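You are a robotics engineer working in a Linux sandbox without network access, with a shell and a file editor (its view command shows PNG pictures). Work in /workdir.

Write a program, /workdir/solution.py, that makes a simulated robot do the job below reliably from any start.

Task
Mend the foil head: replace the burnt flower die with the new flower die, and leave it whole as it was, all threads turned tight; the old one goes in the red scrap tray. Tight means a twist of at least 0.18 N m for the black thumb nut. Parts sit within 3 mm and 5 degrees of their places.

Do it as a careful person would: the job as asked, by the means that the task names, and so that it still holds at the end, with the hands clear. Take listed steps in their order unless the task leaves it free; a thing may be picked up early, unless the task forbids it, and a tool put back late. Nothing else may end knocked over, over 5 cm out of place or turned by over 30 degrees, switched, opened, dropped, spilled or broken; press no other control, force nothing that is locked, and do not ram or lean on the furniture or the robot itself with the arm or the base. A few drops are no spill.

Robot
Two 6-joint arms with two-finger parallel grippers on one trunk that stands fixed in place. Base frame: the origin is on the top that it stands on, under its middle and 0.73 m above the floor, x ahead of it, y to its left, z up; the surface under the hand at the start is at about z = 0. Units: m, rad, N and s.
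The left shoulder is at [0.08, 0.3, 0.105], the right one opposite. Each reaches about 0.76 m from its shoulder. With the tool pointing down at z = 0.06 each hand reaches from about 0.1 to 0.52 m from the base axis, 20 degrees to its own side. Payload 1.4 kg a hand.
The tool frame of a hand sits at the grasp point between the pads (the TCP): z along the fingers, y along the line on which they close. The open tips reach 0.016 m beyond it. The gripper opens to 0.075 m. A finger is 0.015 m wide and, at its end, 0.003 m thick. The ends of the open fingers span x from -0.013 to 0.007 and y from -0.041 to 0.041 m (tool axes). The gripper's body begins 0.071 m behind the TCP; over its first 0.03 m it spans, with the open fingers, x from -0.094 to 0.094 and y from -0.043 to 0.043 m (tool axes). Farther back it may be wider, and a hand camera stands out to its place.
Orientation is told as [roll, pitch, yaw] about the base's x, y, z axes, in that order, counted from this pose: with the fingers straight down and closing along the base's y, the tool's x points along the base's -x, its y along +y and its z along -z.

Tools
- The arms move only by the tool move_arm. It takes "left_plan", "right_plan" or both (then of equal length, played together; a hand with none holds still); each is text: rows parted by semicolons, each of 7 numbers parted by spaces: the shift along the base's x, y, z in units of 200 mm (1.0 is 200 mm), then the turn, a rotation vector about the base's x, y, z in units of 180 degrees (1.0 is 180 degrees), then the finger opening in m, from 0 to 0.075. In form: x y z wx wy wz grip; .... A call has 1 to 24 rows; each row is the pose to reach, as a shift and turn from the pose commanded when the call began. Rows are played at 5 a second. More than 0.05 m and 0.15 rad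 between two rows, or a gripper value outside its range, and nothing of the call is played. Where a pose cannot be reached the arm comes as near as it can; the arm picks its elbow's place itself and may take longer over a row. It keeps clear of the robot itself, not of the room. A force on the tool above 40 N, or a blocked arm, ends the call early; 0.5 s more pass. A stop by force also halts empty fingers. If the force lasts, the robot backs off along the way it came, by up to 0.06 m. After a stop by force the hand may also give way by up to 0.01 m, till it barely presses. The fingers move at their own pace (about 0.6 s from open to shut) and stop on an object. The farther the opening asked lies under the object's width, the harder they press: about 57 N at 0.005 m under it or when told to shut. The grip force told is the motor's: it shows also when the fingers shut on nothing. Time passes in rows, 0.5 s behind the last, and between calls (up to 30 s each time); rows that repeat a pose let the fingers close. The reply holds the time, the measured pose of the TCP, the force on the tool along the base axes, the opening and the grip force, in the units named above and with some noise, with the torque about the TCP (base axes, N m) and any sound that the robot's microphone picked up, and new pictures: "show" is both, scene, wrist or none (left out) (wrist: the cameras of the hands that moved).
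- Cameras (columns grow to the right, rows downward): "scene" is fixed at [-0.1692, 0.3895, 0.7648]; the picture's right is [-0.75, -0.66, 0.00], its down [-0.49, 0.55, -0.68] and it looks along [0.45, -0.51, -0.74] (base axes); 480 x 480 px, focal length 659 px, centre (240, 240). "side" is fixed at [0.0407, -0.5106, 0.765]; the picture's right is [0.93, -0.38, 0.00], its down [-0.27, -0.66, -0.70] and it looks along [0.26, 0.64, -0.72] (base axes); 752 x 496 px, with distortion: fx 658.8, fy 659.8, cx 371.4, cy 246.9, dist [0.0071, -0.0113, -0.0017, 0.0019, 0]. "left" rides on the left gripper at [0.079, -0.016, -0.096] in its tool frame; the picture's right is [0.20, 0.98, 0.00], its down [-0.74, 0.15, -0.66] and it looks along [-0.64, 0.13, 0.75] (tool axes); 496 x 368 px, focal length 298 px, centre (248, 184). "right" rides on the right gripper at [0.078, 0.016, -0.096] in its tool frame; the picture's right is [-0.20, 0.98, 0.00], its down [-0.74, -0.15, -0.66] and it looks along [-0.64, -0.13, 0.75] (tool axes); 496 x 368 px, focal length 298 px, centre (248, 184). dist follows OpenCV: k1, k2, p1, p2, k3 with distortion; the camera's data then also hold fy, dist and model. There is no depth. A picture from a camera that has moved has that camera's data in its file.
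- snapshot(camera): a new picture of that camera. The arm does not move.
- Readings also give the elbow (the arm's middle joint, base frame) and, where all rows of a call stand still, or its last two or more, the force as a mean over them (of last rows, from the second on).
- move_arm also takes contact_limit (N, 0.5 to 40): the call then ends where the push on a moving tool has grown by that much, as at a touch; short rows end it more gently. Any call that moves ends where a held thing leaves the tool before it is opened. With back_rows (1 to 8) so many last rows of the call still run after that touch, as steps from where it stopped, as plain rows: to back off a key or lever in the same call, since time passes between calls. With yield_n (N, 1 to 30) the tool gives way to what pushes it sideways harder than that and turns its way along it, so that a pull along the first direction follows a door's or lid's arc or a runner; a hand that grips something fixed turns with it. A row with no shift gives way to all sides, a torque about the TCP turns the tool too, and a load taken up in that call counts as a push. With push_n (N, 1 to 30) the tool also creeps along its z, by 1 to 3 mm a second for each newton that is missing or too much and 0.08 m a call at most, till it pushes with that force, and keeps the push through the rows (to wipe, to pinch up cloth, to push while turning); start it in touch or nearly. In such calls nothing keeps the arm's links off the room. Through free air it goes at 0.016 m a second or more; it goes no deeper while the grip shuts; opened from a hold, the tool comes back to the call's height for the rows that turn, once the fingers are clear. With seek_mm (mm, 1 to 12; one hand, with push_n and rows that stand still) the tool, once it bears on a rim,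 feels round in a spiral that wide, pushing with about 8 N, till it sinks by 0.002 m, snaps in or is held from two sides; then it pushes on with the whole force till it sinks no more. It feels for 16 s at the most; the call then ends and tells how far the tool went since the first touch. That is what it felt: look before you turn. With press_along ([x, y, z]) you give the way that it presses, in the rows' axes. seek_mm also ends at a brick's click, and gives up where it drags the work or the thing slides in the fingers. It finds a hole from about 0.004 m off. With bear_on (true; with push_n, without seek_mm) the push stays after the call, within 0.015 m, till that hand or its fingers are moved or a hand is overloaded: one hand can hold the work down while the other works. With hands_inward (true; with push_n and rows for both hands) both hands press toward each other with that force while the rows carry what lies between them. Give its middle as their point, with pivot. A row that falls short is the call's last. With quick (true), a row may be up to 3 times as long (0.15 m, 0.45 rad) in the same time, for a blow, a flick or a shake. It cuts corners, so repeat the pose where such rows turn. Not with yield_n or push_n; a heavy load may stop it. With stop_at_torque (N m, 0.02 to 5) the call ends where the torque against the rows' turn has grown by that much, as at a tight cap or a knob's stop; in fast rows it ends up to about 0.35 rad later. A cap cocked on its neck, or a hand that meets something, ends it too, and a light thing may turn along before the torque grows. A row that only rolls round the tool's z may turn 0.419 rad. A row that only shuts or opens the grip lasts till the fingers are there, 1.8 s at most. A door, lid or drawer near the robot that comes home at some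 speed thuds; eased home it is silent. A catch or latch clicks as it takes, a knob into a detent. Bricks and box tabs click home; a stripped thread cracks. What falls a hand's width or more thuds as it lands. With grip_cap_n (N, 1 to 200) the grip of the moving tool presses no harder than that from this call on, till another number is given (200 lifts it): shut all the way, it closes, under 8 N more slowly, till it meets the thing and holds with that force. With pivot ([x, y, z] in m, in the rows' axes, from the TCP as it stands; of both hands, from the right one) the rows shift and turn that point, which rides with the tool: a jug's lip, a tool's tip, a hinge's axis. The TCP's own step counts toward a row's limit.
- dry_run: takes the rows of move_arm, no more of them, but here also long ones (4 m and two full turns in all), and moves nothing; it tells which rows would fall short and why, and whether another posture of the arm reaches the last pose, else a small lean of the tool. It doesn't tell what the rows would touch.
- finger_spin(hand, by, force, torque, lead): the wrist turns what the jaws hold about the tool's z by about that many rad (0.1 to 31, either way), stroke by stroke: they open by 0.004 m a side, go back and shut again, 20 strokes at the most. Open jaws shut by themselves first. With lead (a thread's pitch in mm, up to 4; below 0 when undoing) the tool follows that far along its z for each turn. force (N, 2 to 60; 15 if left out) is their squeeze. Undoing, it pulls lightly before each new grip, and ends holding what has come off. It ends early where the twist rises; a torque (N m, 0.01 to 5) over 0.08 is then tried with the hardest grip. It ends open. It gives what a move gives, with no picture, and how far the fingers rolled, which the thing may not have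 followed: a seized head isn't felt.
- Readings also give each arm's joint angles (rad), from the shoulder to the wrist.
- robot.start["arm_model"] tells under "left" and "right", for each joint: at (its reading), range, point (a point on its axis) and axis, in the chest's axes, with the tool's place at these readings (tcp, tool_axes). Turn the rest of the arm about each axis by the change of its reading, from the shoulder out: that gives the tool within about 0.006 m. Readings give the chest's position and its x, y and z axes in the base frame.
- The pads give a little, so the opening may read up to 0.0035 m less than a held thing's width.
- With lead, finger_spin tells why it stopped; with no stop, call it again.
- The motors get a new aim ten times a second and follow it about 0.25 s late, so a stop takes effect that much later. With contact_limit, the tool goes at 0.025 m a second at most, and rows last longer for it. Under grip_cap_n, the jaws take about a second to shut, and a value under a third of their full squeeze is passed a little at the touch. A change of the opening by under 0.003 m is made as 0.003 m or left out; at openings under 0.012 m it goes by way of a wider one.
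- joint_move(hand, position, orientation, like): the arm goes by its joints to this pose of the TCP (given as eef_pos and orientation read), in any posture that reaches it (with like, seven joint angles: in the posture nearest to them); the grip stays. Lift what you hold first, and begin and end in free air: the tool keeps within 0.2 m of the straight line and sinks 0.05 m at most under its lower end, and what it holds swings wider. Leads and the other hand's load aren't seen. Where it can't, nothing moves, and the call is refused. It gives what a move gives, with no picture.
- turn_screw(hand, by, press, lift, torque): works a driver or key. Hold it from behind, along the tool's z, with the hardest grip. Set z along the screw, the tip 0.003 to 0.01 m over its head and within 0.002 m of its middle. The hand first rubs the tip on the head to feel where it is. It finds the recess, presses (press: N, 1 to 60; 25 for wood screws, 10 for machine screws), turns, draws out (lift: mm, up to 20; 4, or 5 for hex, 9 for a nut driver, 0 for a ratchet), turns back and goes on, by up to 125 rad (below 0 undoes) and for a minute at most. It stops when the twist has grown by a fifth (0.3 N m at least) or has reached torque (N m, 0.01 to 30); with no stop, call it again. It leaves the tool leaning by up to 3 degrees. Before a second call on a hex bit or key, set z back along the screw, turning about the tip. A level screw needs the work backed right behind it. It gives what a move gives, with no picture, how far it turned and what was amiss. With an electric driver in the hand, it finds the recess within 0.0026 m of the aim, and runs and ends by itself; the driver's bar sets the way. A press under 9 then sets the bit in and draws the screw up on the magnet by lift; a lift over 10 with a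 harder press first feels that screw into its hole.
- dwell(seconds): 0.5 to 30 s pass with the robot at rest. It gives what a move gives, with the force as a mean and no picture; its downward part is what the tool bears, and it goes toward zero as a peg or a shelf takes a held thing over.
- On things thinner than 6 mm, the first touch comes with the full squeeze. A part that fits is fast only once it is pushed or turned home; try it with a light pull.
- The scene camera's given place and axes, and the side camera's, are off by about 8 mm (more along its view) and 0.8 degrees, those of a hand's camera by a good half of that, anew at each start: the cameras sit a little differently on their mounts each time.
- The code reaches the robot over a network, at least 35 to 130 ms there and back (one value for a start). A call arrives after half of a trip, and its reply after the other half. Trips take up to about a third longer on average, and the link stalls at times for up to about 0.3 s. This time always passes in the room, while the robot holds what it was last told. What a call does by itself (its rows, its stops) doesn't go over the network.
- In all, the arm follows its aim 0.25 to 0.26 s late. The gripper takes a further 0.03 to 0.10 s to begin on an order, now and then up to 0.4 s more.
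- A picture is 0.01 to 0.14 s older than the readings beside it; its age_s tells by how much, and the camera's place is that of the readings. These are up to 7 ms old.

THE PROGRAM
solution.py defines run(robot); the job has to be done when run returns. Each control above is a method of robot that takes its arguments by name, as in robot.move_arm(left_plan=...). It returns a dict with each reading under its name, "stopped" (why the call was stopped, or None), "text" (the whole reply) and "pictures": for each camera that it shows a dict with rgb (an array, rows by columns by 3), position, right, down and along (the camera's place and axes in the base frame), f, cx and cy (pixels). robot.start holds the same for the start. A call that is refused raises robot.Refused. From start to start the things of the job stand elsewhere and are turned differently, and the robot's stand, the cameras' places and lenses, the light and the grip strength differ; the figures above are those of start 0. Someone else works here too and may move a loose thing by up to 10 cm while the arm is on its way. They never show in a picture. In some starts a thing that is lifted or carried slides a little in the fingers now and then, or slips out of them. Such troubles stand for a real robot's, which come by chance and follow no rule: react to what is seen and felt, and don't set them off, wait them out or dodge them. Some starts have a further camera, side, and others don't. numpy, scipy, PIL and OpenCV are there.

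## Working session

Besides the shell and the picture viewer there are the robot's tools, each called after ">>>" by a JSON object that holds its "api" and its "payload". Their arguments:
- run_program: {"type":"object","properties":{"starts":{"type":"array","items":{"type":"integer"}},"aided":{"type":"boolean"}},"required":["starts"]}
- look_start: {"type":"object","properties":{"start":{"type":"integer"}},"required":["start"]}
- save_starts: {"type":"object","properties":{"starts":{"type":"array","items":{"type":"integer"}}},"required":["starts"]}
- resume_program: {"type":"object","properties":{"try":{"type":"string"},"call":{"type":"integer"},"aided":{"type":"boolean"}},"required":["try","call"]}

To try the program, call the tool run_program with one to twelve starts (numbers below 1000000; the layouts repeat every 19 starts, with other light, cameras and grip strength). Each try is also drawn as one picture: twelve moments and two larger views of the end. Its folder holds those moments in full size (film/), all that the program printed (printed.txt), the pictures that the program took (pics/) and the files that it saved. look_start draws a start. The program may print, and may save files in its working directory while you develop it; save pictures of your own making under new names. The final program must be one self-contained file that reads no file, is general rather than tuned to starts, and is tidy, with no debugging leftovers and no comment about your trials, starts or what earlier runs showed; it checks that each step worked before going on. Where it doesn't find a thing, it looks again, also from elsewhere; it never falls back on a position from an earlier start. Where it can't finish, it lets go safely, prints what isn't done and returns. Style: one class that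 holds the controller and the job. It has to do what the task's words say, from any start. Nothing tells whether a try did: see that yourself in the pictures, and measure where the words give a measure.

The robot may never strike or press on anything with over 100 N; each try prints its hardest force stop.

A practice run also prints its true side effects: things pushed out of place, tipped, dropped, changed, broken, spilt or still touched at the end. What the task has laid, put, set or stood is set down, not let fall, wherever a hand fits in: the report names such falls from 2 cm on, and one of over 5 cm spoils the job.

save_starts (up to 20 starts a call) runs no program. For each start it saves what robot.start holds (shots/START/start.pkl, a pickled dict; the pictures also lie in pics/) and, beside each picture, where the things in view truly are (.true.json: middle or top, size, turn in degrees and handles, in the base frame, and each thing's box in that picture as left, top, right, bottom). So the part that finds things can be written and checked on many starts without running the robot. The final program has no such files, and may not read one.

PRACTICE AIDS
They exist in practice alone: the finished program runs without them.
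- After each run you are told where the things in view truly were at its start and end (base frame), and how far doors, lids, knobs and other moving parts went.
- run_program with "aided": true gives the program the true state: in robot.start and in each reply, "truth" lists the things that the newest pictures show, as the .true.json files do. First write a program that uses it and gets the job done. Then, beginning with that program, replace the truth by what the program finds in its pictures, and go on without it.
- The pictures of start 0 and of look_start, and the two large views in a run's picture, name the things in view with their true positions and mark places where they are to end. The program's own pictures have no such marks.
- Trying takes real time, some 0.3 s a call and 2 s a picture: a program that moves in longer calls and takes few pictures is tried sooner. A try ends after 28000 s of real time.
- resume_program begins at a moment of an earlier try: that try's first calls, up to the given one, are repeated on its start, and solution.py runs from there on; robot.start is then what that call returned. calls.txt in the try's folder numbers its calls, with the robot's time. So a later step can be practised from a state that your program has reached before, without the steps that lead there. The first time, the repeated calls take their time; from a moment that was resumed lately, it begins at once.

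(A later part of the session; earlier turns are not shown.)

```bash
cd /workdir; cat src/e_job.py
```

```text
# ---------------------------------------------------------------- the controller and the job

OPEN, NUT_OPENING = 0.075, 0.045
REACH, MOST_ROLL, MOST_LEAN = 0.42, 1.95, 0.6               # m from the shoulder; rad of the tool
TRAVEL_HEIGHT, LOOK_HEIGHT = 0.085, 0.15
HOLD_DOUBT = np.r_[np.array([3, 0.7, 2]) * MM, np.radians([0.7, 4, 0.7])]
STROKE = 1.42                                               # rad of roll to either side in turning a nut
TWIST_AIM, TWIST_LEAST = 0.38, 0.27                         # N m; the job asks for 0.18
FAIR = 0.38                                                 # least score of a fit that is believed
TRIES = 7


class FoilHeadMender:
    """Drives the two arms, keeps track of where things are, and does the job step by step.

    The readings differ from the hands' true poses by some millimetres and degrees. Each arm therefore learns its
    own error from what its camera sees, and all poses here are true ("believed") ones unless named command or read.
    A step that goes wrong raises RuntimeError and is then taken up again from wherever its part has got to.
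    """

    def __init__(self, robot):
        self.robot, self.reading = robot, robot.start
        self.fixed_cameras = [name for name in robot.start["pictures"] if name not in SIDE]
        self.arms = {hand: Record(chain=make_chain(robot.start, hand), command=self.read_pose(hand), grip=OPEN,
                                  trim=np.zeros(6), bare_trim=np.zeros(6), rests=0, mount=None, nominal=None,
                                  sightings=[], fitted=None, held=None, hold=None) for hand in SIDE}
        self.head = self.thing("foil head", BASE, ["grey"])
        self.tray = self.thing("scrap tray", TRAY, ["red"])
        self.new_die = self.thing("new die", DIE, ["gold"], (0, 0, 16))
        self.old_die = self.thing("burnt die", DIE, ["dark", "grey"], (0, 0, 16))
        self.frame = self.thing("die frame", FRAME, ["grey", "dark"], (0, 0, 24))
        self.guide = self.thing("foil guide", GUIDE, ["grey"], (0, 0, 34))
        self.nuts = [self.thing("thumb nut", NUT, ["grey", "dark"], (x, 0, 44)) for x in (-STUD_X, STUD_X)]
        self.stack = [self.old_die, self.frame, self.guide, *self.nuts]
        self.parts = [self.new_die, *self.stack]
        self.leeway, self.chance = None, np.random.default_rng(0)

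    @staticmethod
    def thing(name, sort, its_colours, seat=(0, 0, 0)):
        """A thing is "loose", on the "head", in a "hand", in the "tray" or "lost"; spot is the place kept for it."""
        return Record(name=name, kind=sort, colours=its_colours, seat=frame(place=np.array(seat) * MM),
                      pose=None, where="lost", spot=None, gripped=None)

    # ---- readings

    def call(self, control, **arguments):
        try:
            reply = getattr(self.robot, control)(**arguments)
        except self.robot.Refused as refusal:
            raise RuntimeError(f"the robot refused {control}: {refusal}") from refusal
        if "left_eef_pos" in reply:
            self.reading = reply
        return reply

    def read_pose(self, hand):
        axes = Rotation.from_euler("xyz", self.reading[hand + "_orientation"]).as_matrix() @ FINGERS_DOWN
        return frame(axes, self.reading[hand + "_eef_pos"])

    def gap(self, hand):
        return self.reading[hand + "_finger_gap"]

    # ---- each arm's error, as a Gaussian process over its poses

    def error_terms(self, hand, read):
        jacobian = solve(self.arms[hand].chain, read).jacobian
        mount = np.kron(np.diag([0.001, 0.005]), read[:3, :3])
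        basis = np.hstack([jacobian * JOINT_DOUBT, mount, np.eye(6)[:, :3] * (0.012, 0.012, 0.002)])
        return Record(mean=jacobian @ SAG, basis=basis, place=np.r_[read[:3, 3], 0.057 * read[:3, :3].ravel()] / 0.07)

    def error(self, hand, read):
        here, fitted = self.error_terms(hand, read), self.arms[hand].fitted
        if fitted is None:
            return here.mean
        closeness = np.exp(-0.5 * norm(fitted.places - here.place, axis=1) ** 2)
        return here.mean + here.basis @ fitted.gains + LOCAL_ERROR @ (closeness @ fitted.weights)

    def learn(self, view, found, true, doubt):
        """A thing that is known to be at true, within doubt, was found elsewhere: the difference is the arm's."""
        arm, seen = self.arms[view.hand], self.error_terms(view.hand, view.read)
        lever = np.eye(6)
        lever[:3, 3:] = np.cross(np.eye(3), found.pose[:3, 3] - view.tool[:3, 3])
        unsure = 4 * inv(found.information + np.diag(spread(20, 20, 5, 5) ** -2)) + np.diag(doubt ** 2)
        seen.doubt = lever @ unsure @ lever.T + np.diag(spread(0.5, 0.4, 0.15, 0.15) ** 2)
        seen.miss = offset(true @ inv(found.pose) @ view.tool, view.read) - seen.mean
        arm.sightings = arm.sightings[-79:] + [seen]
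        basis, places = np.vstack([s.basis for s in arm.sightings]), np.array([s.place for s in arm.sightings])
        closeness = np.exp(-0.5 * norm(places[:, None] - places, axis=-1) ** 2)
        table = basis @ basis.T + np.kron(closeness, LOCAL_ERROR) + block_diag(*(s.doubt for s in arm.sightings))
        weights = np.linalg.solve(table, np.concatenate([s.miss for s in arm.sightings]))
        arm.fitted = Record(places=places, gains=basis.T @ weights, weights=weights.reshape(-1, 6))

    def believed(self, hand, read=None):
        read = self.read_pose(hand) if read is None else read
        return nudge(read, self.error(hand, read))

    def command_for(self, hand, pose):
        """The command that takes the hand to a pose, leaning where the joints end, with the arm's posture there."""
        command = nudge(pose, -self.error(hand, nudge(pose, -self.error(hand, pose))))
        posture = solve(self.arms[hand].chain, command)
        return (command if posture.lean < 0.002 and posture.short < 0.5 * MM else posture.tool), posture

    # ---- moving

    def plan(self, hand, commands):
        arm = self.arms[hand]
        rows = [np.r_[offset(command, arm.command) / ROW_UNITS, arm.grip] for command in commands]
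        return {hand + "_plan": ";".join(" ".join(f"{value:.5f}" for value in row) for row in rows)}

    def play(self, hand, commands, **options):
        """Play commanded poses as rows; False if the robot ended them early."""
        arm = self.arms[hand]
        rows = [arm.command]
        for command in commands:
            start, step = rows[-1], offset(command, rows[-1])
            count = int(max(norm(step[:3]) / 0.048, norm(step[3:]) / 0.147)) + 1
            rows += [nudge(start, step * (i + 1) / count) for i in range(count)]
        for first in range(1, len(rows), 24):
            batch = rows[first:first + 24]
            reply = self.call("move_arm", **self.plan(hand, batch), **options)
            early = bool(reply["stopped"]) or "out of reach" in reply["text"]
            if "out of reach" in reply["text"]:
                arm.trim = arm.bare_trim = np.zeros(6)
            arm.command = nudge(self.read_pose(hand), -arm.trim) if early else batch[-1]
            if arm.held and self.gap(hand) < min(0.6 * arm.held.kind.width, arm.held.kind.width - 6 * MM):
                raise RuntimeError(f"the {self.part_with(hand, 'lost').name} slipped out of the fingers")
            if early:
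                return False
        return True

    def follow(self, hand, poses, **options):
        """Go through the poses, each joint commanded ahead by what friction holds it back."""
        joints, lead, commands = solve(self.arms[hand].chain, self.read_pose(hand)).joints, 0, []
        for pose in poses:
            command, posture = self.command_for(hand, pose)
            lead = np.clip(lead + 5 * (posture.joints - joints), -DEAD_BAND, DEAD_BAND)
            joints = posture.joints
            commands.append(nudge(command, posture.jacobian @ lead))
        return self.play(hand, commands + [commands[-1], command], **options)

    def shoulder(self, hand):
        return self.arms[hand].chain.points[0, :2]

    def radius(self, hand, pose):
        return norm(pose[:2, 3] - self.shoulder(hand))

    def bearing(self, hand, pose):
        return np.arctan2(*(pose[:2, 3] - self.shoulder(hand))[::-1])

    def roll_of(self, hand, pose):
        return wrap(yaw_of(pose) - self.bearing(hand, pose))

    def track(self, hand, start, end, pace=0.025):
        """Poses from start to end that keep off the shoulder and turn the way round that the wrist can."""
        yaw = self.bearing(hand, end) + self.roll_of(hand, end) - self.bearing(hand, start) - self.roll_of(hand, start)
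        rest = offset(spun(end, -yaw), start)
        count = int(max(norm(rest[:3]) / pace, (abs(yaw) + norm(rest[3:])) / 0.135)) + 1
        poses = [spun(nudge(start, rest * share), yaw * share) for share in np.arange(1, count + 1) / count]
        least = min(self.radius(hand, start), self.radius(hand, end), 0.2)
        for pose in poses:
            pose[:2, 3] += (pose[:2, 3] - self.shoulder(hand)) * max(0, least / self.radius(hand, pose) - 1)
        return poses

    def move(self, hand, pose, pace=0.012):
        return self.follow(hand, self.track(hand, self.believed(hand), pose, pace))

    def shake(self, hand, poses, first=1.1, last=1.1):
        """Go through the poses while all joints swing by about their dead band, which takes the friction out."""
        commands, step = [], shiver(self.command_for(hand, poses[0])[1].jacobian)
        for i, (pose, size) in enumerate(zip(poses, np.linspace(first, last, len(poses)))):
            command = self.command_for(hand, pose)[0]
            commands += [nudge(command, step * size * (-1) ** i)] * 2
        return self.play(hand, commands + [command])

    def settle(self, hand, pose, within=1.2 * MM):
        """Come to rest at a pose in free air. Where the hand then rests shows how far its load pulls it off."""
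        arm = self.arms[hand]
        for _ in range(4):
            free = self.shake(hand, [pose] * 11, 1.9, 0.4)
            miss = offset(self.read_pose(hand), arm.command)
            if not free or norm(miss[:3]) > 9 * MM:
                raise RuntimeError(f"something is in the way of the {hand} hand")
            arm.rests += 1
            self.retrim(hand, np.clip(arm.trim - miss / min(arm.rests, 3), -spread(8, 14, 2, 2), spread(8, 14, 2, 2)))
            self.note("settle", hand, miss * MD)
            if norm(miss * (1, 1, 0.7, 0.05, 0.05, 0.06)) < within:
                return

    def retrim(self, hand, trim):
        """Set the step by which the robot's own command is kept off ours, to make up for the arm's sag."""
        arm = self.arms[hand]
        arm.command, arm.trim = nudge(arm.command, arm.trim - trim), trim

    def set_grip(self, hand, opening):
        arm = self.arms[hand]
        if arm.grip != opening:
            arm.grip = opening
            self.play(hand, [arm.command] * 2)

    # ---- keeping clear of things

    def placed(self, skip=None):
        """The things that lie in known places."""
        return [thing for thing in (self.head, self.tray, *self.parts)
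                if thing is not skip and thing.where not in ("hand", "lost")]

    def ground(self, points, margin, skip=None):
        """The height of the known things under these points, each grown sideways by margin."""
        height = np.zeros(points.shape[:-1])
        for thing in self.placed(skip):
            height = np.maximum(height, heights(thing.kind, thing.pose, points, margin))
        return height

    def clearance(self, points, margin, skip=None):
        return (points[:, 2] - self.ground(points, margin, skip)).min()

    def crowding(self, points):
        """How far these points reach in among things that are not the job's, which lean away from the robot."""
        nearer = points - np.outer(points[:, 2], (0.45, 0, 0))
        return max(0, 0.02 - np.maximum(self.leeway[cell_of(points)], self.leeway[cell_of(nearer)]).min())

    def travel(self, hand, goal):
        """Go to a pose over all that is in the way; a held part stays low, so that it would not fall far."""
        arm, start = self.arms[hand], self.believed(hand)
        body = gripper_points(self.gap(hand))
        if arm.held:
            body = np.vstack([body, apply(arm.hold, arm.held.kind.hull)])
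        route = [start] + self.track(hand, start, goal, 0.015)
        level = np.array([pose[2, 3] - self.clearance(apply(pose, body), 0.012) + 0.015 for pose in route])
        if not arm.held and apart(start, goal) > 0.04:
            level = np.maximum(level, TRAVEL_HEIGHT)
        level[1:-1] = np.maximum.reduce([level[:-2], level[1:-1], level[2:]])
        level[[0, -1]] = np.maximum(level[[0, -1]], (start[2, 3], goal[2, 3]))
        level = np.minimum(np.maximum.accumulate(level), np.maximum.accumulate(level[::-1])[::-1])
        if apart(start, goal) < 0.006 and norm(offset(goal, start)[3:]) < 0.12:
            level = np.minimum(level, max(start[2, 3], goal[2, 3]))
        poses = [start]
        for pose, before, z in zip(route + [goal], np.r_[start[2, 3], level], np.r_[level, goal[2, 3]]):
            corner = at_height(pose, before) if z < before else at_height(poses[-1], z)
            for stop in (corner, at_height(pose, z)):
                if abs(stop - poses[-1]).max() > 1e-4:
                    poses += self.track(hand, poses[-1], stop, 0.02)
        self.follow(hand, poses[1:] or [goal])
        self.note("travel", hand, goal[:3, 3] / MM, "top", level.max() / MM, "miss", offset(goal, self.believed(hand)) * MD)
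        if norm(offset(goal, self.believed(hand))[:3]) > 0.022:
            raise RuntimeError(f"the {hand} hand did not get to where it was sent")

    def reaches(self, hand, pose):
        """Whether the arm can come down to this pose, as its geometry and, near its body, the robot itself tell."""
        command, posture = self.command_for(hand, pose)
        if posture.short > MM or posture.lean > 0.06 or abs(self.roll_of(hand, pose)) > MOST_ROLL:
            return False
        if min(self.radius(hand, pose), norm(pose[:2, 3])) > 0.21:
            return True
        above = at_height(command, TRAVEL_HEIGHT)
        way = self.track(hand, at_height(self.read_pose(hand), TRAVEL_HEIGHT), above)[::-5][::-1] + [command]
        text = self.call("dry_run", **self.plan(hand, way))["text"]
        self.note("dry", hand, len(way), text[:160])
        short = re.search(r"fall short: row ([\d, ]+)", text)
        return not short or max(map(int, re.findall(r"\d+", short[1]))) < len(way) - 1

    @staticmethod
    def rest_pose(hand, yaw=0.0):
        return pointing_down((0.25, SIDE[hand] * 0.33, LOOK_HEIGHT), yaw)

    def park(self, hand):
        if norm(offset(self.believed(hand), self.rest_pose(hand)) * (1, 1, 1, 0.1, 0.1, 0.1)) > 0.03:
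            self.travel(hand, self.rest_pose(hand))

    def use(self, hand):
        """Get the other arm out of this one's way."""
        self.park(next(other for other in SIDE if other != hand))
        return hand

    def nearest_hand(self, pose):
        return min(SIDE, key=lambda hand: self.radius(hand, pose))
```

```bash
cd /workdir; cat src/f_see.py
```

```text
    # ---- seeing

    def calibrate_camera(self, hand):
        """Find where the hand's camera truly sits from how it sees the fingers."""
        arm = self.arms[hand]
        for yaw in (0, -0.8, 0.8):
            self.move(hand, self.rest_pose(hand, yaw), 0.025)
            picture = self.call("snapshot", camera=hand)["pictures"][hand]
            arm.nominal = inv(self.read_pose(hand)) @ camera_pose(picture)
            model = fingers(self.gap(hand), arm.nominal[:3, 3])
            guesses = scatter(np.eye(4), spread(5, 5, 0, 0), 80)
            found = search(make_view(picture, arm.nominal), model, guesses, 30, spread(5, 5, 0.3, 0.3))
            arm.mount = inv(found.pose) @ arm.nominal
            self.note("mount", hand, found.match, offset(arm.mount, arm.nominal)[:3] / MM)
            if found.match > 0.75:
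                return
        raise RuntimeError(f"the {hand} camera does not show its fingers")

    def look(self, camera):
        picture = self.call("snapshot", camera=camera)["pictures"][camera]
        view = make_view(picture, camera_pose(picture))
        if camera in SIDE:
            arm = self.arms[camera]
            view.hand, view.read = camera, view.pose @ inv(arm.nominal)
            self.place_view(view)
            view.held = [(arm.held.kind.model, view.tool @ arm.hold)] if arm.held else []
            for hull in gripper_hulls(self.gap(camera)):
                cover(view, apply(view.tool, hull))
        return view

    def place_view(self, view):
        view.tool = self.believed(view.hand, view.read)
        view.pose = view.tool @ self.arms[view.hand].mount

    def sweep(self):
        """Pictures of the whole work place, first from the fixed cameras and then from both hands."""
        for hand in SIDE:
            self.park(hand)
        yield from map(self.look, self.fixed_cameras)
        for hand, side in SIDE.items():
            for y, yaw in ((0.33, 1.4), (0.33, 0), (0.33, -1.4), (0.13, -1.55), (0.13, -0.3)):
                self.travel(self.use(hand), pointing_down((0.25, side * y, LOOK_HEIGHT), side * yaw))
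                yield self.look(hand)

    def views_round(self, pose):
        """Pictures of a place from the nearest hand, turned to several sides."""
        hand = self.use(self.nearest_hand(pose))
        for roll in (0, 1.2, -1.2):
            yaw = self.bearing(hand, pose) + roll
            way = pose[:2, 3] - 0.04 * np.array([np.cos(yaw), np.sin(yaw)]) - self.shoulder(hand)
            for radius in np.linspace(np.clip(norm(way), 0.21, 0.36), 0.21, 6):
                tool = pointing_down((*(self.shoulder(hand) + way * radius / norm(way)), LOOK_HEIGHT - 0.015), yaw)
                if not self.crowding(apply(tool, gripper_points(OPEN))):
                    break
            self.travel(hand, tool)
            yield self.look(hand)

    def model_of(self, thing, without=None):
        if thing is not self.head:
            return thing.kind.model
        parts = [part for part in self.parts if part.where == "head" and part is not without]
        return join(BASE.model, *(moved(part.kind.model, *(inv(thing.pose) @ part.pose)[:3, 3] / MM) for part in parts))

    def find_things(self):
        """Find the head, the tray and the new die, and where the table is bare."""
        views = list(self.sweep())
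        whole = join(BASE.model, *(moved(part.kind.model, *part.seat[:3, 3] / MM) for part in self.stack))
        fits = self.agreeing(views, self.head, whole)
        self.head.where = "loose"
        for part in self.stack:
            part.pose, part.where = self.seat_of(part), "head"
        for view, found in ((found.view, found) for found in fits if found.view.hand):
            found = polish(view, whole, found, spread(20, 20, 5, 5))
            self.note("first", view.hand, found.match, found.count)
            if found.match > 0.55 and found.count > 400:
                self.learn(view, found, self.turned_like(self.head.pose, found.pose, 2), spread(1, 1, 0.5, 0.3))
        for view in views:
            if view.hand:
                self.place_view(view)
        for thing in (self.tray, self.new_die):
            self.agreeing(views, thing, thing.kind.model)
            thing.where = "loose"
        wood = [cv2.erode(from_above(view, colours(view)["wood"]), np.ones((5, 5))) for view in views]
        clear = (np.max(wood, axis=0) > 0.5) | (self.ground(TABLE, 0.035) > 0)
        clear = cv2.morphologyEx(clear.astype(np.uint8), cv2.MORPH_CLOSE, np.ones((3, 3)))
        self.leeway = CELL * (distance_transform_edt(clear) - distance_transform_edt(1 - clear))

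    def work_place(self, thing=None):
        """The cells within reach of a hand, without those on which other things stand."""
        within = np.min([norm(TABLE[..., :2] - self.shoulder(hand), axis=-1) for hand in SIDE], axis=0) < REACH + 0.09
        return within & (self.ground(TABLE, 0, thing) < 5 * MM)

    def agreeing(self, views, thing, model):
        """Put a thing where the most pictures agree that it is, and give their fits."""
        fits = [best_of(detect(view, thing, model, self.work_place(thing))) for view in views]
        fits = [found for found in fits if found.score > FAIR]
        groups = [[other for other in fits if apart(other.pose, found.pose) < 0.05 and other.score > found.score - 0.2
                   and abs(wrap(yaw_of(other.pose) - yaw_of(found.pose), 2 * np.pi / thing.kind.turns)) < 0.2]
                  for found in fits]
        self.note("found", thing.name, [(f.view.hand, round(f.score, 2), (f.pose[:3, 3] / MM).round().tolist()) for f in fits])
        if not groups:
            raise RuntimeError(f"the {thing.name} is nowhere to be seen")
        group = max(groups, key=lambda members: sum(found.score ** 3 for found in members))
        poses = [self.turned_like(found.pose, group[0].pose, thing.kind.turns) for found in group]
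        x, y, *_, yaw = np.median([offset(pose, poses[0]) for pose in poses], axis=0)
        thing.pose = flat((*(poses[0][:2, 3] + (x, y)), 0), yaw_of(poses[0]) + yaw)
        return group

    @staticmethod
    def turned_like(pose, other, turns):
        """Of the poses that look the same, the one that is nearest to the other."""
        poses = [pose @ flat((0, 0, 0), 2 * np.pi * i / turns) for i in range(turns)]
        return min(poses, key=lambda same: norm(offset(same, other)[3:]))

    def align(self, view, least=FAIR, wide=False):
        """Correct the arm and the view by how the picture shows the head; False if it does not show it well."""
        model, pose = self.model_of(self.head), self.head.pose
        found = fit(view, model, pose, spread(4, 4, 1.5, 1.5), view.held)
        if wide and found.match < 0.66:
            doubt = spread(20, 20, 5, 5)
            wider = polish(view, model, search(view, model, scatter(pose, spread(0, 7, 2.3, 3), 40), 60, doubt), doubt)
            found = wider if wider.match > found.match + 0.03 else found
        self.note("head", view.hand, found.match, found.count, offset(pose @ inv(found.pose) @ view.tool, view.tool) * MD)
        self.show(view, [(model, found.pose)] + view.held)
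        if found.match < least or found.count < 150:
            return False
        self.learn(view, found, pose, np.zeros(6))
        view.pose, view.tool = (pose @ inv(found.pose) @ place for place in (view.pose, view.tool))
        return True

    def sight_head(self, hand, least=FAIR):
        view = self.look(hand)
        return view if self.align(view, least, wide=not view.held) else None

    def others(self, view, thing):
        """What may hide a thing in this picture."""
        return view.held + [(other.kind.model, other.pose) for other in self.placed(thing)]

    def single_out(self, view, thing):
        """Take the edges of the known things out of a picture, so that they are not mistaken for this thing's."""
        self.align(view, 0.5)
        for other in self.placed(thing):
            explain(view, other.kind.model, other.pose, self.others(view, other))

    def sight_thing(self, hand, thing):
        """Find a loose thing near where it is thought to be; if it is not there, it counts as lost."""
        view, model, level = self.look(hand), thing.kind.model, 4 * MM * (thing.where == "tray")
        if view.held:
            cover(view, apply(view.held[0][1], self.arms[hand].held.kind.hull))
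        if self.lies_flat(thing.pose, level):
            guesses, reach, doubt = scatter(thing.pose, spread(0, 3, 1, 3), 16), 30, spread(10, 4, 1.5, 5)
        else:
            self.single_out(view, thing)
            guesses, reach, doubt = scatter(thing.pose, spread(0, 3, 4, 4), 50), 16, spread(6, 4, 6, 6)
        found = graded(view, thing, model, search(view, model, guesses, reach, doubt, self.others(view, thing)))
        self.note("part", thing.name, found.match, found.score, found.count, offset(found.pose, thing.pose) * MD)
        self.show(view, [(model, found.pose)])
        if found.score < FAIR:
            thing.where = "lost"
            raise RuntimeError(f"the {thing.name} is not where it was")
        if self.lies_flat(thing.pose, level) and self.lies_flat(found.pose, level) and thing is not self.tray:
            self.learn(view, found, flat((*found.pose[:2, 3], level), yaw_of(found.pose)), spread(50, 1, 1, 30))
        thing.pose = self.levelled(self.believed(hand, view.read) @ inv(view.tool) @ found.pose, level)

    @staticmethod
    def lies_flat(pose, level=0.0):
        return tilt_of(pose) < 0.09 and abs(pose[2, 3] - level) < 0.009

    def levelled(self, pose, level=0.0):
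        return flat((*pose[:2, 3], level), yaw_of(pose)) if self.lies_flat(pose, level) else pose

    def sight_hold(self, hand):
        """Measure how the held part sits in the fingers; False if it cannot be made out."""
        arm, view = self.arms[hand], self.look(hand)
        view.pose, model = arm.mount, arm.held.kind.model
        found = fit(view, model, arm.hold, HOLD_DOUBT)
        if found.match < 0.68:
            wider = search(view, model, scatter(arm.hold, HOLD_DOUBT * 2.5, 80), 12, HOLD_DOUBT * 3)
            found = wider if wider.match > found.match + 0.05 else found
        self.note("hold", arm.held.name, found.match, found.count, offset(found.pose, arm.hold) * MD, found.pose[:3, 3] / MM)
        self.show(view, [(model, found.pose)])
        if found.match > FAIR:
            arm.hold = found.pose
        return found.match > FAIR

    def on_seat(self, view, part):
        """Fits of a part on its studs or in its pocket, at any height."""
        seat, model = self.seat_of(part), part.kind.model
        fits = [fit(view, model, at_height(seat, z), spread(2, 3, 2, 1), self.others(view, part))
                for z in np.arange(seat[2, 3], self.entry_of(part), 2.5 * MM)]
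        return [graded(view, part, model, found) for found in fits if self.is_on_seat(part, found.pose)]

    def is_on_seat(self, part, pose):
        seat = self.seat_of(part)
        return (apart(pose, seat) < 3.5 * MM and tilt_of(pose) < 0.12 and pose[2, 3] < self.entry_of(part) - 2 * MM
                and (part.kind is NUT or abs(wrap(yaw_of(pose) - yaw_of(seat), 2 * np.pi / part.kind.turns)) < 0.05))

    # ---- looking for what is lost

    def fallen_on_things(self, part, near):
        """Poses in which a part that dropped near here may rest on other things or lean against them."""
        sort, poses = part.kind, []
        for draw in self.chance.normal(size=(2500, 4)) * self.chance.choice((0.25, 1), (2500, 1)):
            pose = flat((*(near[:2, 3] + 0.03 * draw[:2]), 0), yaw_of(near) + draw[2] * (9 if sort.falls else 0.35))
            if self.ground(apply(pose, sort.hull), 0, part).any():
                if sort.falls and self.chance.random() < 0.7:
                    pose = toppled(sort, pose, self.chance.choice(sort.falls))
                    poses.append(raised(pose, -self.clearance(apply(pose, sort.model.points), 0, part)))
                else:
                    poses.append(tipped(sort, pose, lambda points: self.ground(points, 0, part)))
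        return poses

    def candidates(self, view, thing, near, span):
        """Fits of a lost thing on the table within span of a place, but not those of its look-alikes."""
        wanted = self.work_place(thing) & (self.leeway > -0.01) & (norm(TABLE[..., :2] - near[:2, 3], axis=-1) < span)
        alike = [other for other in self.placed(thing) if other.kind.turns == thing.kind.turns]
        return [found for tilt in (0, *thing.kind.falls)
                for found in detect(view, thing, thing.kind.model, wanted, self.others(view, thing), tilt)
                if found.score > FAIR and not any(apart(found.pose, other.pose) < 0.024 for other in alike)]

    def weighed(self, thing, pose, views):
        """How well these pictures bear out that a thing is at this pose."""
        model, size = thing.kind.model, len(thing.kind.model.points)
        fits = [graded(view, thing, model, search(view, model, [pose], 6, spread(3, 3, 3, 3), self.others(view, thing)))
                for view in views]
        steps = [offset(found.pose, pose) for found in fits if found.score > FAIR and found.count > 0.15 * size]
        return Record(pose=nudge(pose, np.mean(steps or [np.zeros(6)], axis=0)), witnesses=len(steps),
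                      score=sum((found.score - 0.3) * found.count / size for found in fits))

    def examine(self, thing, near, views):
        """The pose of a lost thing that best explains these pictures of a place."""
        model, fits = thing.kind.model, []
        for view in views:
            self.single_out(view, thing)
        guesses = self.fallen_on_things(thing, near) if thing is not self.tray else []
        for view in views:
            fits += self.candidates(view, thing, near, 0.2)
            if apart(near, self.seat_of(thing)) < 0.05:
                fits += self.on_seat(view, thing)
            for some in filter(None, (guesses[0::3], guesses[1::3], guesses[2::3])):
                found = search(view, model, some, 10, spread(8, 8, 10, 8), self.others(view, thing), tries=6)
                fits.append(polish(view, model, found, spread(8, 8, 10, 8), self.others(view, thing)))
        poses = [found.pose for found in fits if found.match > FAIR]
        best = best_of(self.weighed(thing, pose, views) for pose in poses)
        if best.score > 0:
            best = best_of([best, self.weighed(thing, best.pose, views)])
            self.note("examined", thing.name, len(guesses), len(poses), best.score, best.witnesses, best.pose[:3, 3] / MM, np.degrees(tilt_of(best.pose)))
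        self.show(views[0], [(model, best.pose)] if best.score > 0 else [])
        self.show(views[1], [(model, best.pose)] if best.score > 0 else [])
        self.show(views[2], [(model, best.pose)] if best.score > 0 else [])
        return best

    def locate(self, thing):
        """Look for a lost thing round its last place and then wherever a picture hints at it, till two agree."""
        hints = (best_of(self.candidates(view, thing, thing.pose, 1)) for view in self.sweep())
        visited = []
        for found in itertools.chain([Record(pose=thing.pose, score=1)], hints):
            while found.score > 0 and all(apart(found.pose, pose) > 0.025 for pose in visited):
                visited.append(found.pose)
                found = self.examine(thing, found.pose, list(self.views_round(found.pose)))
                if found.score > 0.25 and found.witnesses > 1:
                    pose = found.pose if thing.kind.falls else self.turned_like(found.pose, thing.pose, 2)
                    seated = self.is_on_seat(thing, pose)
                    thing.pose = at_height(self.seat_of(thing), pose[2, 3]) if seated else self.levelled(pose)
                    thing.where = "head" if seated else "loose"
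                    self.tell(thing)
                    return
        raise RuntimeError(f"the {thing.name} is nowhere to be seen")
```

```bash
cd /workdir; cat src/g_hand.py
```

```text
    # ---- gripping and setting down

    @staticmethod
    def opening_for(part):
        return NUT_OPENING if part.kind is NUT and part.where == "head" else min(OPEN, part.kind.width + 0.03)

    def grasp_for(self, hand, part):
        """The best tool pose to grip a part from. A part that has fallen over is taken leaning towards its axis."""
        sort, options = part.kind, []
        body = gripper_points(self.opening_for(part))
        for i, lean in itertools.product(range(sort.turns), np.linspace(-MOST_LEAN, MOST_LEAN, 5)):
            across, axis = part.pose[:3, :3] @ turn(UP * 2 * np.pi * i / sort.turns)[:, 1], part.pose[:3, 2]
            if abs(across[2]) > 0.75:
                continue
            down = (across * across[2] - UP) / np.sqrt(1 - across[2] ** 2)
            pitch = np.arctan2(np.cross(axis, down) @ across, -axis @ down)
            along = turn(across * lean) @ down
            place = apply(part.pose, UP * sort.waist) - along * (sort.grip - sort.waist)
            grasp = frame(np.c_[np.cross(across, along), across, along], place)
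            lift = max(0, -self.clearance(apply(grasp, body), 3 * MM, part))
            crowding = self.crowding(apply(grasp, body))
            cost = (abs(self.roll_of(hand, grasp)) + 4 * abs(across[2]) + 300 * lift + 30 * crowding
                    + 4 * (abs(lean) if abs(pitch) < 0.5 else abs(wrap(pitch - lean)))
                    + (sort.turns == 2 and part.gripped not in (None, i)))
            if crowding < 0.045 and lift < 9 * MM:
                options.append((cost, len(options), i, raised(grasp, lift)))
        for _, _, i, grasp in sorted(options):
            if self.reaches(hand, grasp):
                part.gripped = i if part.where == "head" else part.gripped
                return grasp
        raise RuntimeError(f"the {part.name} lies where the {hand} hand cannot grip it")

    def close_on(self, hand, part):
        """Shut the fingers, which turns and shifts the part to lie square between them."""
        hold = inv(self.believed(hand)) @ part.pose
        self.set_grip(hand, 0.0)
        self.note("closed", part.name, self.gap(hand) / MM)
        if not -4 * MM < self.gap(hand) - part.kind.width < 3 * MM:
            if part.where != "head" or self.gap(hand) < part.kind.width:
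                part.where = "lost"
            raise RuntimeError(f"the fingers missed the {part.name}")
        turns = part.kind.turns
        across = max((hold[:3, :3] @ turn(UP * 2 * np.pi * i / turns)[:, 1] for i in range(turns)), key=lambda way: way[1])
        axes = Rotation.align_vectors([(0, 1, 0)], [across])[0].as_matrix() @ hold[:3, :3]
        waist = apply(hold, UP * part.kind.waist) * (1, 0, 1)
        self.arms[hand].hold = frame(axes, waist - axes[:, 2] * part.kind.waist)

    def take(self, hand, part):
        arm = self.arms[hand]
        arm.held, arm.rests, arm.bare_trim, part.where = part, 0, arm.trim, "hand"
        self.retrim(hand, arm.trim + np.r_[UP * part.kind.sag, 0, 0, 0])

    def part_with(self, hand, where):
        """Note that the held part is no longer carried, and give it."""
        arm = self.arms[hand]
        part, arm.held, arm.rests = arm.held, None, 2
        part.pose, part.where = self.believed(hand) @ arm.hold, where
        self.retrim(hand, arm.bare_trim)
        return part

    def let_go(self, hand, where):
        part = self.part_with(hand, where)
        self.play(hand, [self.read_pose(hand)])
        self.set_grip(hand, min(OPEN, part.kind.width + 0.022))
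        return part

    def held_pose(self, hand):
        return self.believed(hand) @ self.arms[hand].hold

    def slant(self, hand):
        """The angle between the held part's axis and the fingers."""
        return tilt_of(frame(FINGERS_DOWN) @ self.arms[hand].hold)

    def pick_up(self, hand, part):
        self.set_grip(hand, self.opening_for(part))
        for lift in (0.055, 0.025):
            self.travel(hand, raised(self.grasp_for(hand, part), lift))
            self.sight_thing(hand, part)
        grasp = self.grasp_for(hand, part)
        self.travel(hand, raised(grasp, 0.022))
        self.move(hand, raised(grasp, 5 * MM))
        self.settle(hand, raised(grasp, 3.5 * MM), 2 * MM)
        before = part.pose
        self.sight_thing(hand, part)
        grasp[:2, 3] += part.pose[:2, 3] - before[:2, 3]
        self.shake(hand, [raised(grasp, z * MM) for z in (2, 1, 0, -1, -1)], 1.3, 0.8)
        self.note("grasp", offset(self.believed(hand), grasp) * MD)
        self.close_on(hand, part)
        self.take(hand, part)
        self.move(hand, raised(self.believed(hand), 0.016))
        self.sight_hold(hand)

    def tool_for(self, hand, pose):
        """The easiest tool pose that puts the held part at this pose, or at one that looks the same."""
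        arm = self.arms[hand]
        turns = arm.held.kind.turns
        tools = [spun(pose, 2 * np.pi * i / turns) @ inv(arm.hold) for i in range(turns)]
        return min(enumerate(tools), key=lambda item: abs(self.roll_of(hand, item[1])) + (turns == 2) * item[0])[1]

    def tool_to_stand(self, hand, pose):
        """The tool pose that stands the held part at this pose, or leans it as far that way as the hand can."""
        arm, options = self.arms[hand], []
        sort = arm.held.kind
        turns = 12 if sort.turns > 2 and self.slant(hand) > 0.3 else sort.turns
        for i in range(turns):
            tool = spun(pose, 2 * np.pi * i / turns) @ inv(arm.hold)
            excess = np.arccos(np.clip(-tool[2, 2], -1, 1)) - MOST_LEAN
            if excess > 0:
                hinge = np.cross(UP, tool[:3, 2])
                tool = nudge(tool, np.r_[0, 0, 0, excess * hinge / norm(hinge)])
                tool = raised(tool, pose[2, 3] - apply(tool @ arm.hold, sort.model.points)[:, 2].min())
            body = apply(tool, gripper_points(self.opening_for(arm.held)))
            cost = abs(self.roll_of(hand, tool)) + 30 * self.crowding(body) + 100 * max(0, -self.clearance(body, 5 * MM))
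            options.append((cost, i, tool))
        return next((tool for _, _, tool in sorted(options) if self.reaches(hand, tool)), min(options)[2])

    def set_down(self, hand, pose, where="loose"):
        """Lower the held part until it is borne, let go, and see that it stands there."""
        self.travel(hand, raised(self.tool_to_stand(hand, pose), 0.013))
        self.sight_hold(hand)
        tool = self.tool_to_stand(hand, pose)
        self.travel(hand, raised(tool, 0.013))
        for steps in ((9, 6, 4, 2, 0, -2, -4, -6), (-7, -9, -11, -13)):
            self.shake(hand, [raised(tool, z * MM) for z in steps], 1.3, 0.8)
            above = self.believed(hand)[2, 3] - tool[2, 3]
            if above < 2.5 * MM:
                break
        self.note("down", offset(self.believed(hand), tool) * MD)
        if above > 9 * MM:
            self.leeway = np.minimum(self.leeway, norm(TABLE[..., :2] - pose[:2, 3], axis=-1))
            raise RuntimeError(f"something is in the way of the {self.arms[hand].held.name}")
        part = self.let_go(hand, where)
        part.pose = flat((*part.pose[:2, 3], pose[2, 3]), yaw_of(part.pose))
        self.move(hand, raised(self.believed(hand), 0.05))
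        self.sight_thing(hand, part)

    def free_spot(self, part, hands):
        """The nearest bare place that these hands reach, with room for the fingers if there is such a one."""
        sort, spots = part.kind, []
        turned = np.radians([0, 30, -30, 60, -60, 90] if sort.turns == 2 else [0])
        for x, y, angle in itertools.product(np.arange(0.1, 0.42, 0.01), np.arange(-0.5, 0.5, 0.02), turned):
            spot = flat((x, y, 0), yaw_of(self.head.pose) + angle)
            radii = [self.radius(hand, spot) for hand in hands]
            if norm((x, y)) > 0.15 and 0.19 < min(radii) and max(radii) < REACH + 0.025:
                cramped = max(0, 0.1 - self.leeway[cell_of(spot[:3, 3])]) + 3 * max(0, max(radii) - REACH + 0.01)
                spots.append((apart(spot, part.pose) + 0.03 * abs(angle) + 8 * cramped, len(spots), spot))
        kept = [other for other in self.parts if other.spot is not None and other is not part]
        for margin in (0.012, 0.002):
            room = np.array([0.008, 0.022]) + sort.half if sort.turns == 2 else np.full(2, sort.width / 2 + 0.022)
            area = sort.hull[sort.hull[:, 2] == 0] * (*(room / sort.half), 0)
            for _, _, spot in sorted(spots):
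                points = apply(spot, np.vstack([area, area / 2]))
                if (self.leeway[cell_of(points)].min() > margin and not self.ground(points, margin, part).any()
                        and not any(heights(other.kind, other.spot, points, margin + 0.004).any() for other in kept)):
                    return spot
        raise RuntimeError(f"there is no room to lay the {part.name} down")

    def lay_down(self, hand, *other_hands):
        """Put the held part on the table, where the other hand too reaches it if that is asked."""
        part = self.arms[hand].held
        part.pose = self.held_pose(hand)
        spot, part.spot = self.free_spot(part, [hand, *other_hands]), None
        self.set_down(hand, spot)

    def hand_between(self, start, goal):
        """The hand that reaches both places, if there is one."""
        hands = sorted(SIDE, key=lambda hand: self.radius(hand, goal))
        return next((hand for hand in hands if self.radius(hand, goal) < max(REACH, self.radius(hands[0], goal) + MM)
                     and self.radius(hand, start) < REACH + 0.01), None)

    def grip(self, hand, part):
        (self.take_off if part.where == "head" else self.pick_up)(self.use(hand), part)
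        return hand

    def fetch(self, part, goal):
        """Get a part, upright, into a hand that reaches the goal; by way of the table if need be."""
        for _ in range(4):
            hand = self.hand_between(part.pose, goal)
            if hand and (part.where == "head" or self.lies_flat(part.pose)):
                return self.grip(hand, part)
            self.lay_down(self.grip(hand or self.nearest_hand(part.pose), part), hand or self.nearest_hand(goal))
        raise RuntimeError(f"the {part.name} cannot be got into the right hand")

    # ---- work on the head

    def seat_of(self, part):
        return self.head.pose @ part.seat

    @staticmethod
    def entry_of(part):
        """The height at which a part meets its pocket or its studs."""
        return POCKET_TOP if part.kind is DIE else STUD_TOP

    def approach(self, hand, poses):
        """Look at the head from these poses, so that the hand knows its way there."""
        seen = []
        for pose in poses:
            self.travel(hand, pose)
            seen.append(self.sight_head(hand))
        if not any(seen):
            raise RuntimeError("the head cannot be made out")

    def take_off(self, hand, part):
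        self.set_grip(hand, self.opening_for(part))
        if part.kind is NUT:
            self.unscrew(hand, part)
        else:
            grasp = self.grasp_for(hand, part)
            self.approach(hand, [at_height(grasp, z) for z in (0.105, 0.09)])
            self.move(hand, raised(grasp, 5 * MM))
            for lift in (0.5, 1.5, 2.5):
                self.settle(hand, raised(grasp, lift * MM))
                self.sight_head(hand)
                if self.believed(hand)[2, 3] > grasp[2, 3] - MM:
                    break
            self.note("grasp", offset(self.believed(hand), grasp) * MD)
            self.close_on(hand, part)
            self.take(hand, part)
        self.lift_clear(hand)
        self.sight_hold(hand)

    def lift_clear(self, hand):
        """Draw the held part straight up out of the pocket or off the studs."""
        rise = self.entry_of(self.arms[hand].held) + 0.012 - self.held_pose(hand)[2, 3]
        if rise > 0:
            self.move(hand, raised(self.believed(hand), rise), 0.004)
        if self.held_pose(hand)[2, 3] < self.entry_of(self.arms[hand].held) + 2 * MM:
            raise RuntimeError(f"the {self.arms[hand].held.name} does not come off")

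    def put_on(self, hand, part):
        """Lower the held part into its pocket or over its studs; a nut is left in the fingers, ready to be turned."""
        arm, seat, entry = self.arms[hand], self.seat_of(part), self.entry_of(part)
        rest = THREAD_START if part.kind is NUT else seat[2, 3]

        def tool(z, aside=(0, 0)):
            pose = flat((*(seat[:2, 3] + aside), z), yaw_of(seat))
            if part.kind is not NUT:
                return self.tool_for(hand, pose)
            return spun(pose, self.bearing(hand, pose) + STROKE - yaw_of(pose @ inv(arm.hold))) @ inv(arm.hold)

        for attempt in range(5):
            aside = 1.5 * MM * (attempt > 1) * np.array([np.cos(2.1 * attempt), np.sin(2.1 * attempt)])
            for height, go in ((entry + 0.012, self.travel), (entry + 0.005, self.settle)):
                go(hand, tool(height, aside))
                if not self.sight_hold(hand) or self.slant(hand) > 0.2:
                    raise RuntimeError(f"the {part.name} sits askew in the fingers")
                if part.kind.turns > 2:
                    self.sight_head(hand, 0.55)
            self.tell(part)
            if self.press_home(hand, lambda z, stir: tool(z, aside + stir), entry + 0.004, rest):
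                return
            self.lift_clear(hand)
        raise RuntimeError(f"the {part.name} does not go on")

    def press_home(self, hand, tool, height, rest):
        """Go down in stages as long as the part follows; where it hangs, stir it round under a light push."""
        stuck = 0
        while stuck < 3:
            goal = max(height - (0.007 if stuck else 0.013), rest - 0.005 - stuck * 2 * MM)
            steps = np.r_[np.linspace(height, goal, 9)[1:], goal] if not stuck else np.full(11, goal)
            stir = [stuck * 1.8 * MM * np.array([np.cos(angle), np.sin(angle)]) for angle in np.arange(len(steps)) * 0.7]
            self.shake(hand, [tool(z, aside) for z, aside in zip(steps, stir[:-1] + [0])])
            before, height = height, self.held_pose(hand)[2, 3]
            self.note("pressed", stuck, height / MM, np.array(self.reading[hand + "_wrist_force"]))
            if height < rest + 2.8 * MM:
                return True
            stuck = 0 if height < before - (2 if stuck else 6.5) * MM else stuck + 1
        return False

    def check_seated(self, hand, part):
        """See from above that a part sits in its place."""
        self.move(hand, at_height(self.believed(hand), 0.1 if part.kind is NUT else 0.09))
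        view = self.sight_head(hand)
        found = best_of(self.on_seat(view, part) if view else [])
        self.note("seated", part.name, found.score, *([offset(found.pose, self.seat_of(part)) * MD] if found.score else []))
        self.tell(part)
        if found.score < FAIR or found.pose[2, 3] > self.seat_of(part)[2, 3] + 2.5 * MM:
            part.where = "lost"
            raise RuntimeError(f"the {part.name} does not sit in its place")

    # ---- turning the nuts

    def nut_grasp(self, hand, nut, roll):
        return pointing_down(nut.pose[:3, 3] + UP * NUT.grip, self.bearing(hand, nut.pose) + roll)

    def roll_over_nut(self, hand, nut, end, lift=0.0, **options):
        start = self.roll_of(hand, self.believed(hand))
        rolls = np.linspace(start, end, int(abs(end - start) / 0.135) + 2)[1:]
        return self.follow(hand, [raised(self.nut_grasp(hand, nut, roll), lift) for roll in rolls], **options)

    def reach_nut(self, hand, nut, roll):
        self.set_grip(hand, NUT_OPENING)
        self.approach(hand, [at_height(self.nut_grasp(hand, nut, turned), 0.104) for turned in (0, -roll, 0, roll)])
        self.move(hand, self.nut_grasp(hand, nut, roll))
        self.settle(hand, self.nut_grasp(hand, nut, roll), 3 * MM)
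        self.close_on(hand, nut)

    def grip_anew(self, hand, nut, roll):
        self.set_grip(hand, NUT_OPENING)
        self.roll_over_nut(hand, nut, roll)
        self.close_on(hand, nut)

    def unscrew(self, hand, nut):
        self.reach_nut(hand, nut, -STROKE)
        for _ in range(24):
            self.roll_over_nut(hand, nut, STROKE)
            nut.pose = at_height(nut.pose, min(nut.pose[2, 3] + STROKE / np.pi * PITCH, THREAD_START))
            if nut.pose[2, 3] > THREAD_START - 1.5 * MM and self.comes_up(hand, nut):
                return
            self.grip_anew(hand, nut, -STROKE)
        raise RuntimeError("a thumb nut does not come off")

    def comes_up(self, hand, nut):
        """Try the gripped nut with a light pull, and take it if it comes."""
        start = self.believed(hand)
        self.take(hand, nut)
        self.move(hand, raised(start, 0.012), 0.004)
        self.note("pull", (self.believed(hand)[2, 3] - start[2, 3]) / MM)
        if self.believed(hand)[2, 3] > start[2, 3] + 0.006:
            return True
        pose = nut.pose
        self.part_with(hand, "head").pose = pose
        self.play(hand, [self.command_for(hand, start)[0]])
        return False

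    def screw_down(self, hand, nut):
        """Run the gripped nut down its stud and turn it tight."""
        seat = self.seat_of(nut)
        for stroke in range(26):
            stopped = not self.roll_over_nut(hand, nut, -STROKE, -2 * MM, stop_at_torque=0.2)
            nut.pose = at_height(seat, max(nut.pose[2, 3] - (not stopped) * STROKE / np.pi * PITCH, seat[2, 3]))
            if stopped or nut.pose[2, 3] <= seat[2, 3]:
                first = self.tighten(hand, nut)
                if first > TWIST_AIM or first > 0.1 and max(first, self.tighten(hand, nut)) > TWIST_LEAST:
                    self.set_grip(hand, NUT_OPENING)
                    return
            self.grip_anew(hand, nut, STROKE)
        raise RuntimeError("a thumb nut does not get tight")

    def tighten(self, hand, nut):
        """Turn the nut on in small steps; gives the twist that it took, beyond the wrist's own friction."""
        def twist_at(roll):
            self.play(hand, [self.command_for(hand, self.nut_grasp(hand, nut, roll))[0]] * 3)
            return self.reading[hand + "_torque"][2]

        self.set_grip(hand, NUT_OPENING)
        self.roll_over_nut(hand, nut, 0.8)
        friction = np.mean([twist_at(roll) for roll in np.arange(0.7, 0.3, -0.07)][2:])
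        self.close_on(hand, nut)
        twists = [0.0]
        for roll in np.arange(0.28, -0.45, -0.035):
            twists.append(twist_at(roll) - friction)
            if min(twists[-2:]) > TWIST_AIM - 0.03 and np.mean(twists[-2:]) > TWIST_AIM:
                break
        self.note("tighten", friction, np.array(twists) * 10)
        return np.convolve(twists, [0.5, 0.5]).max()
```

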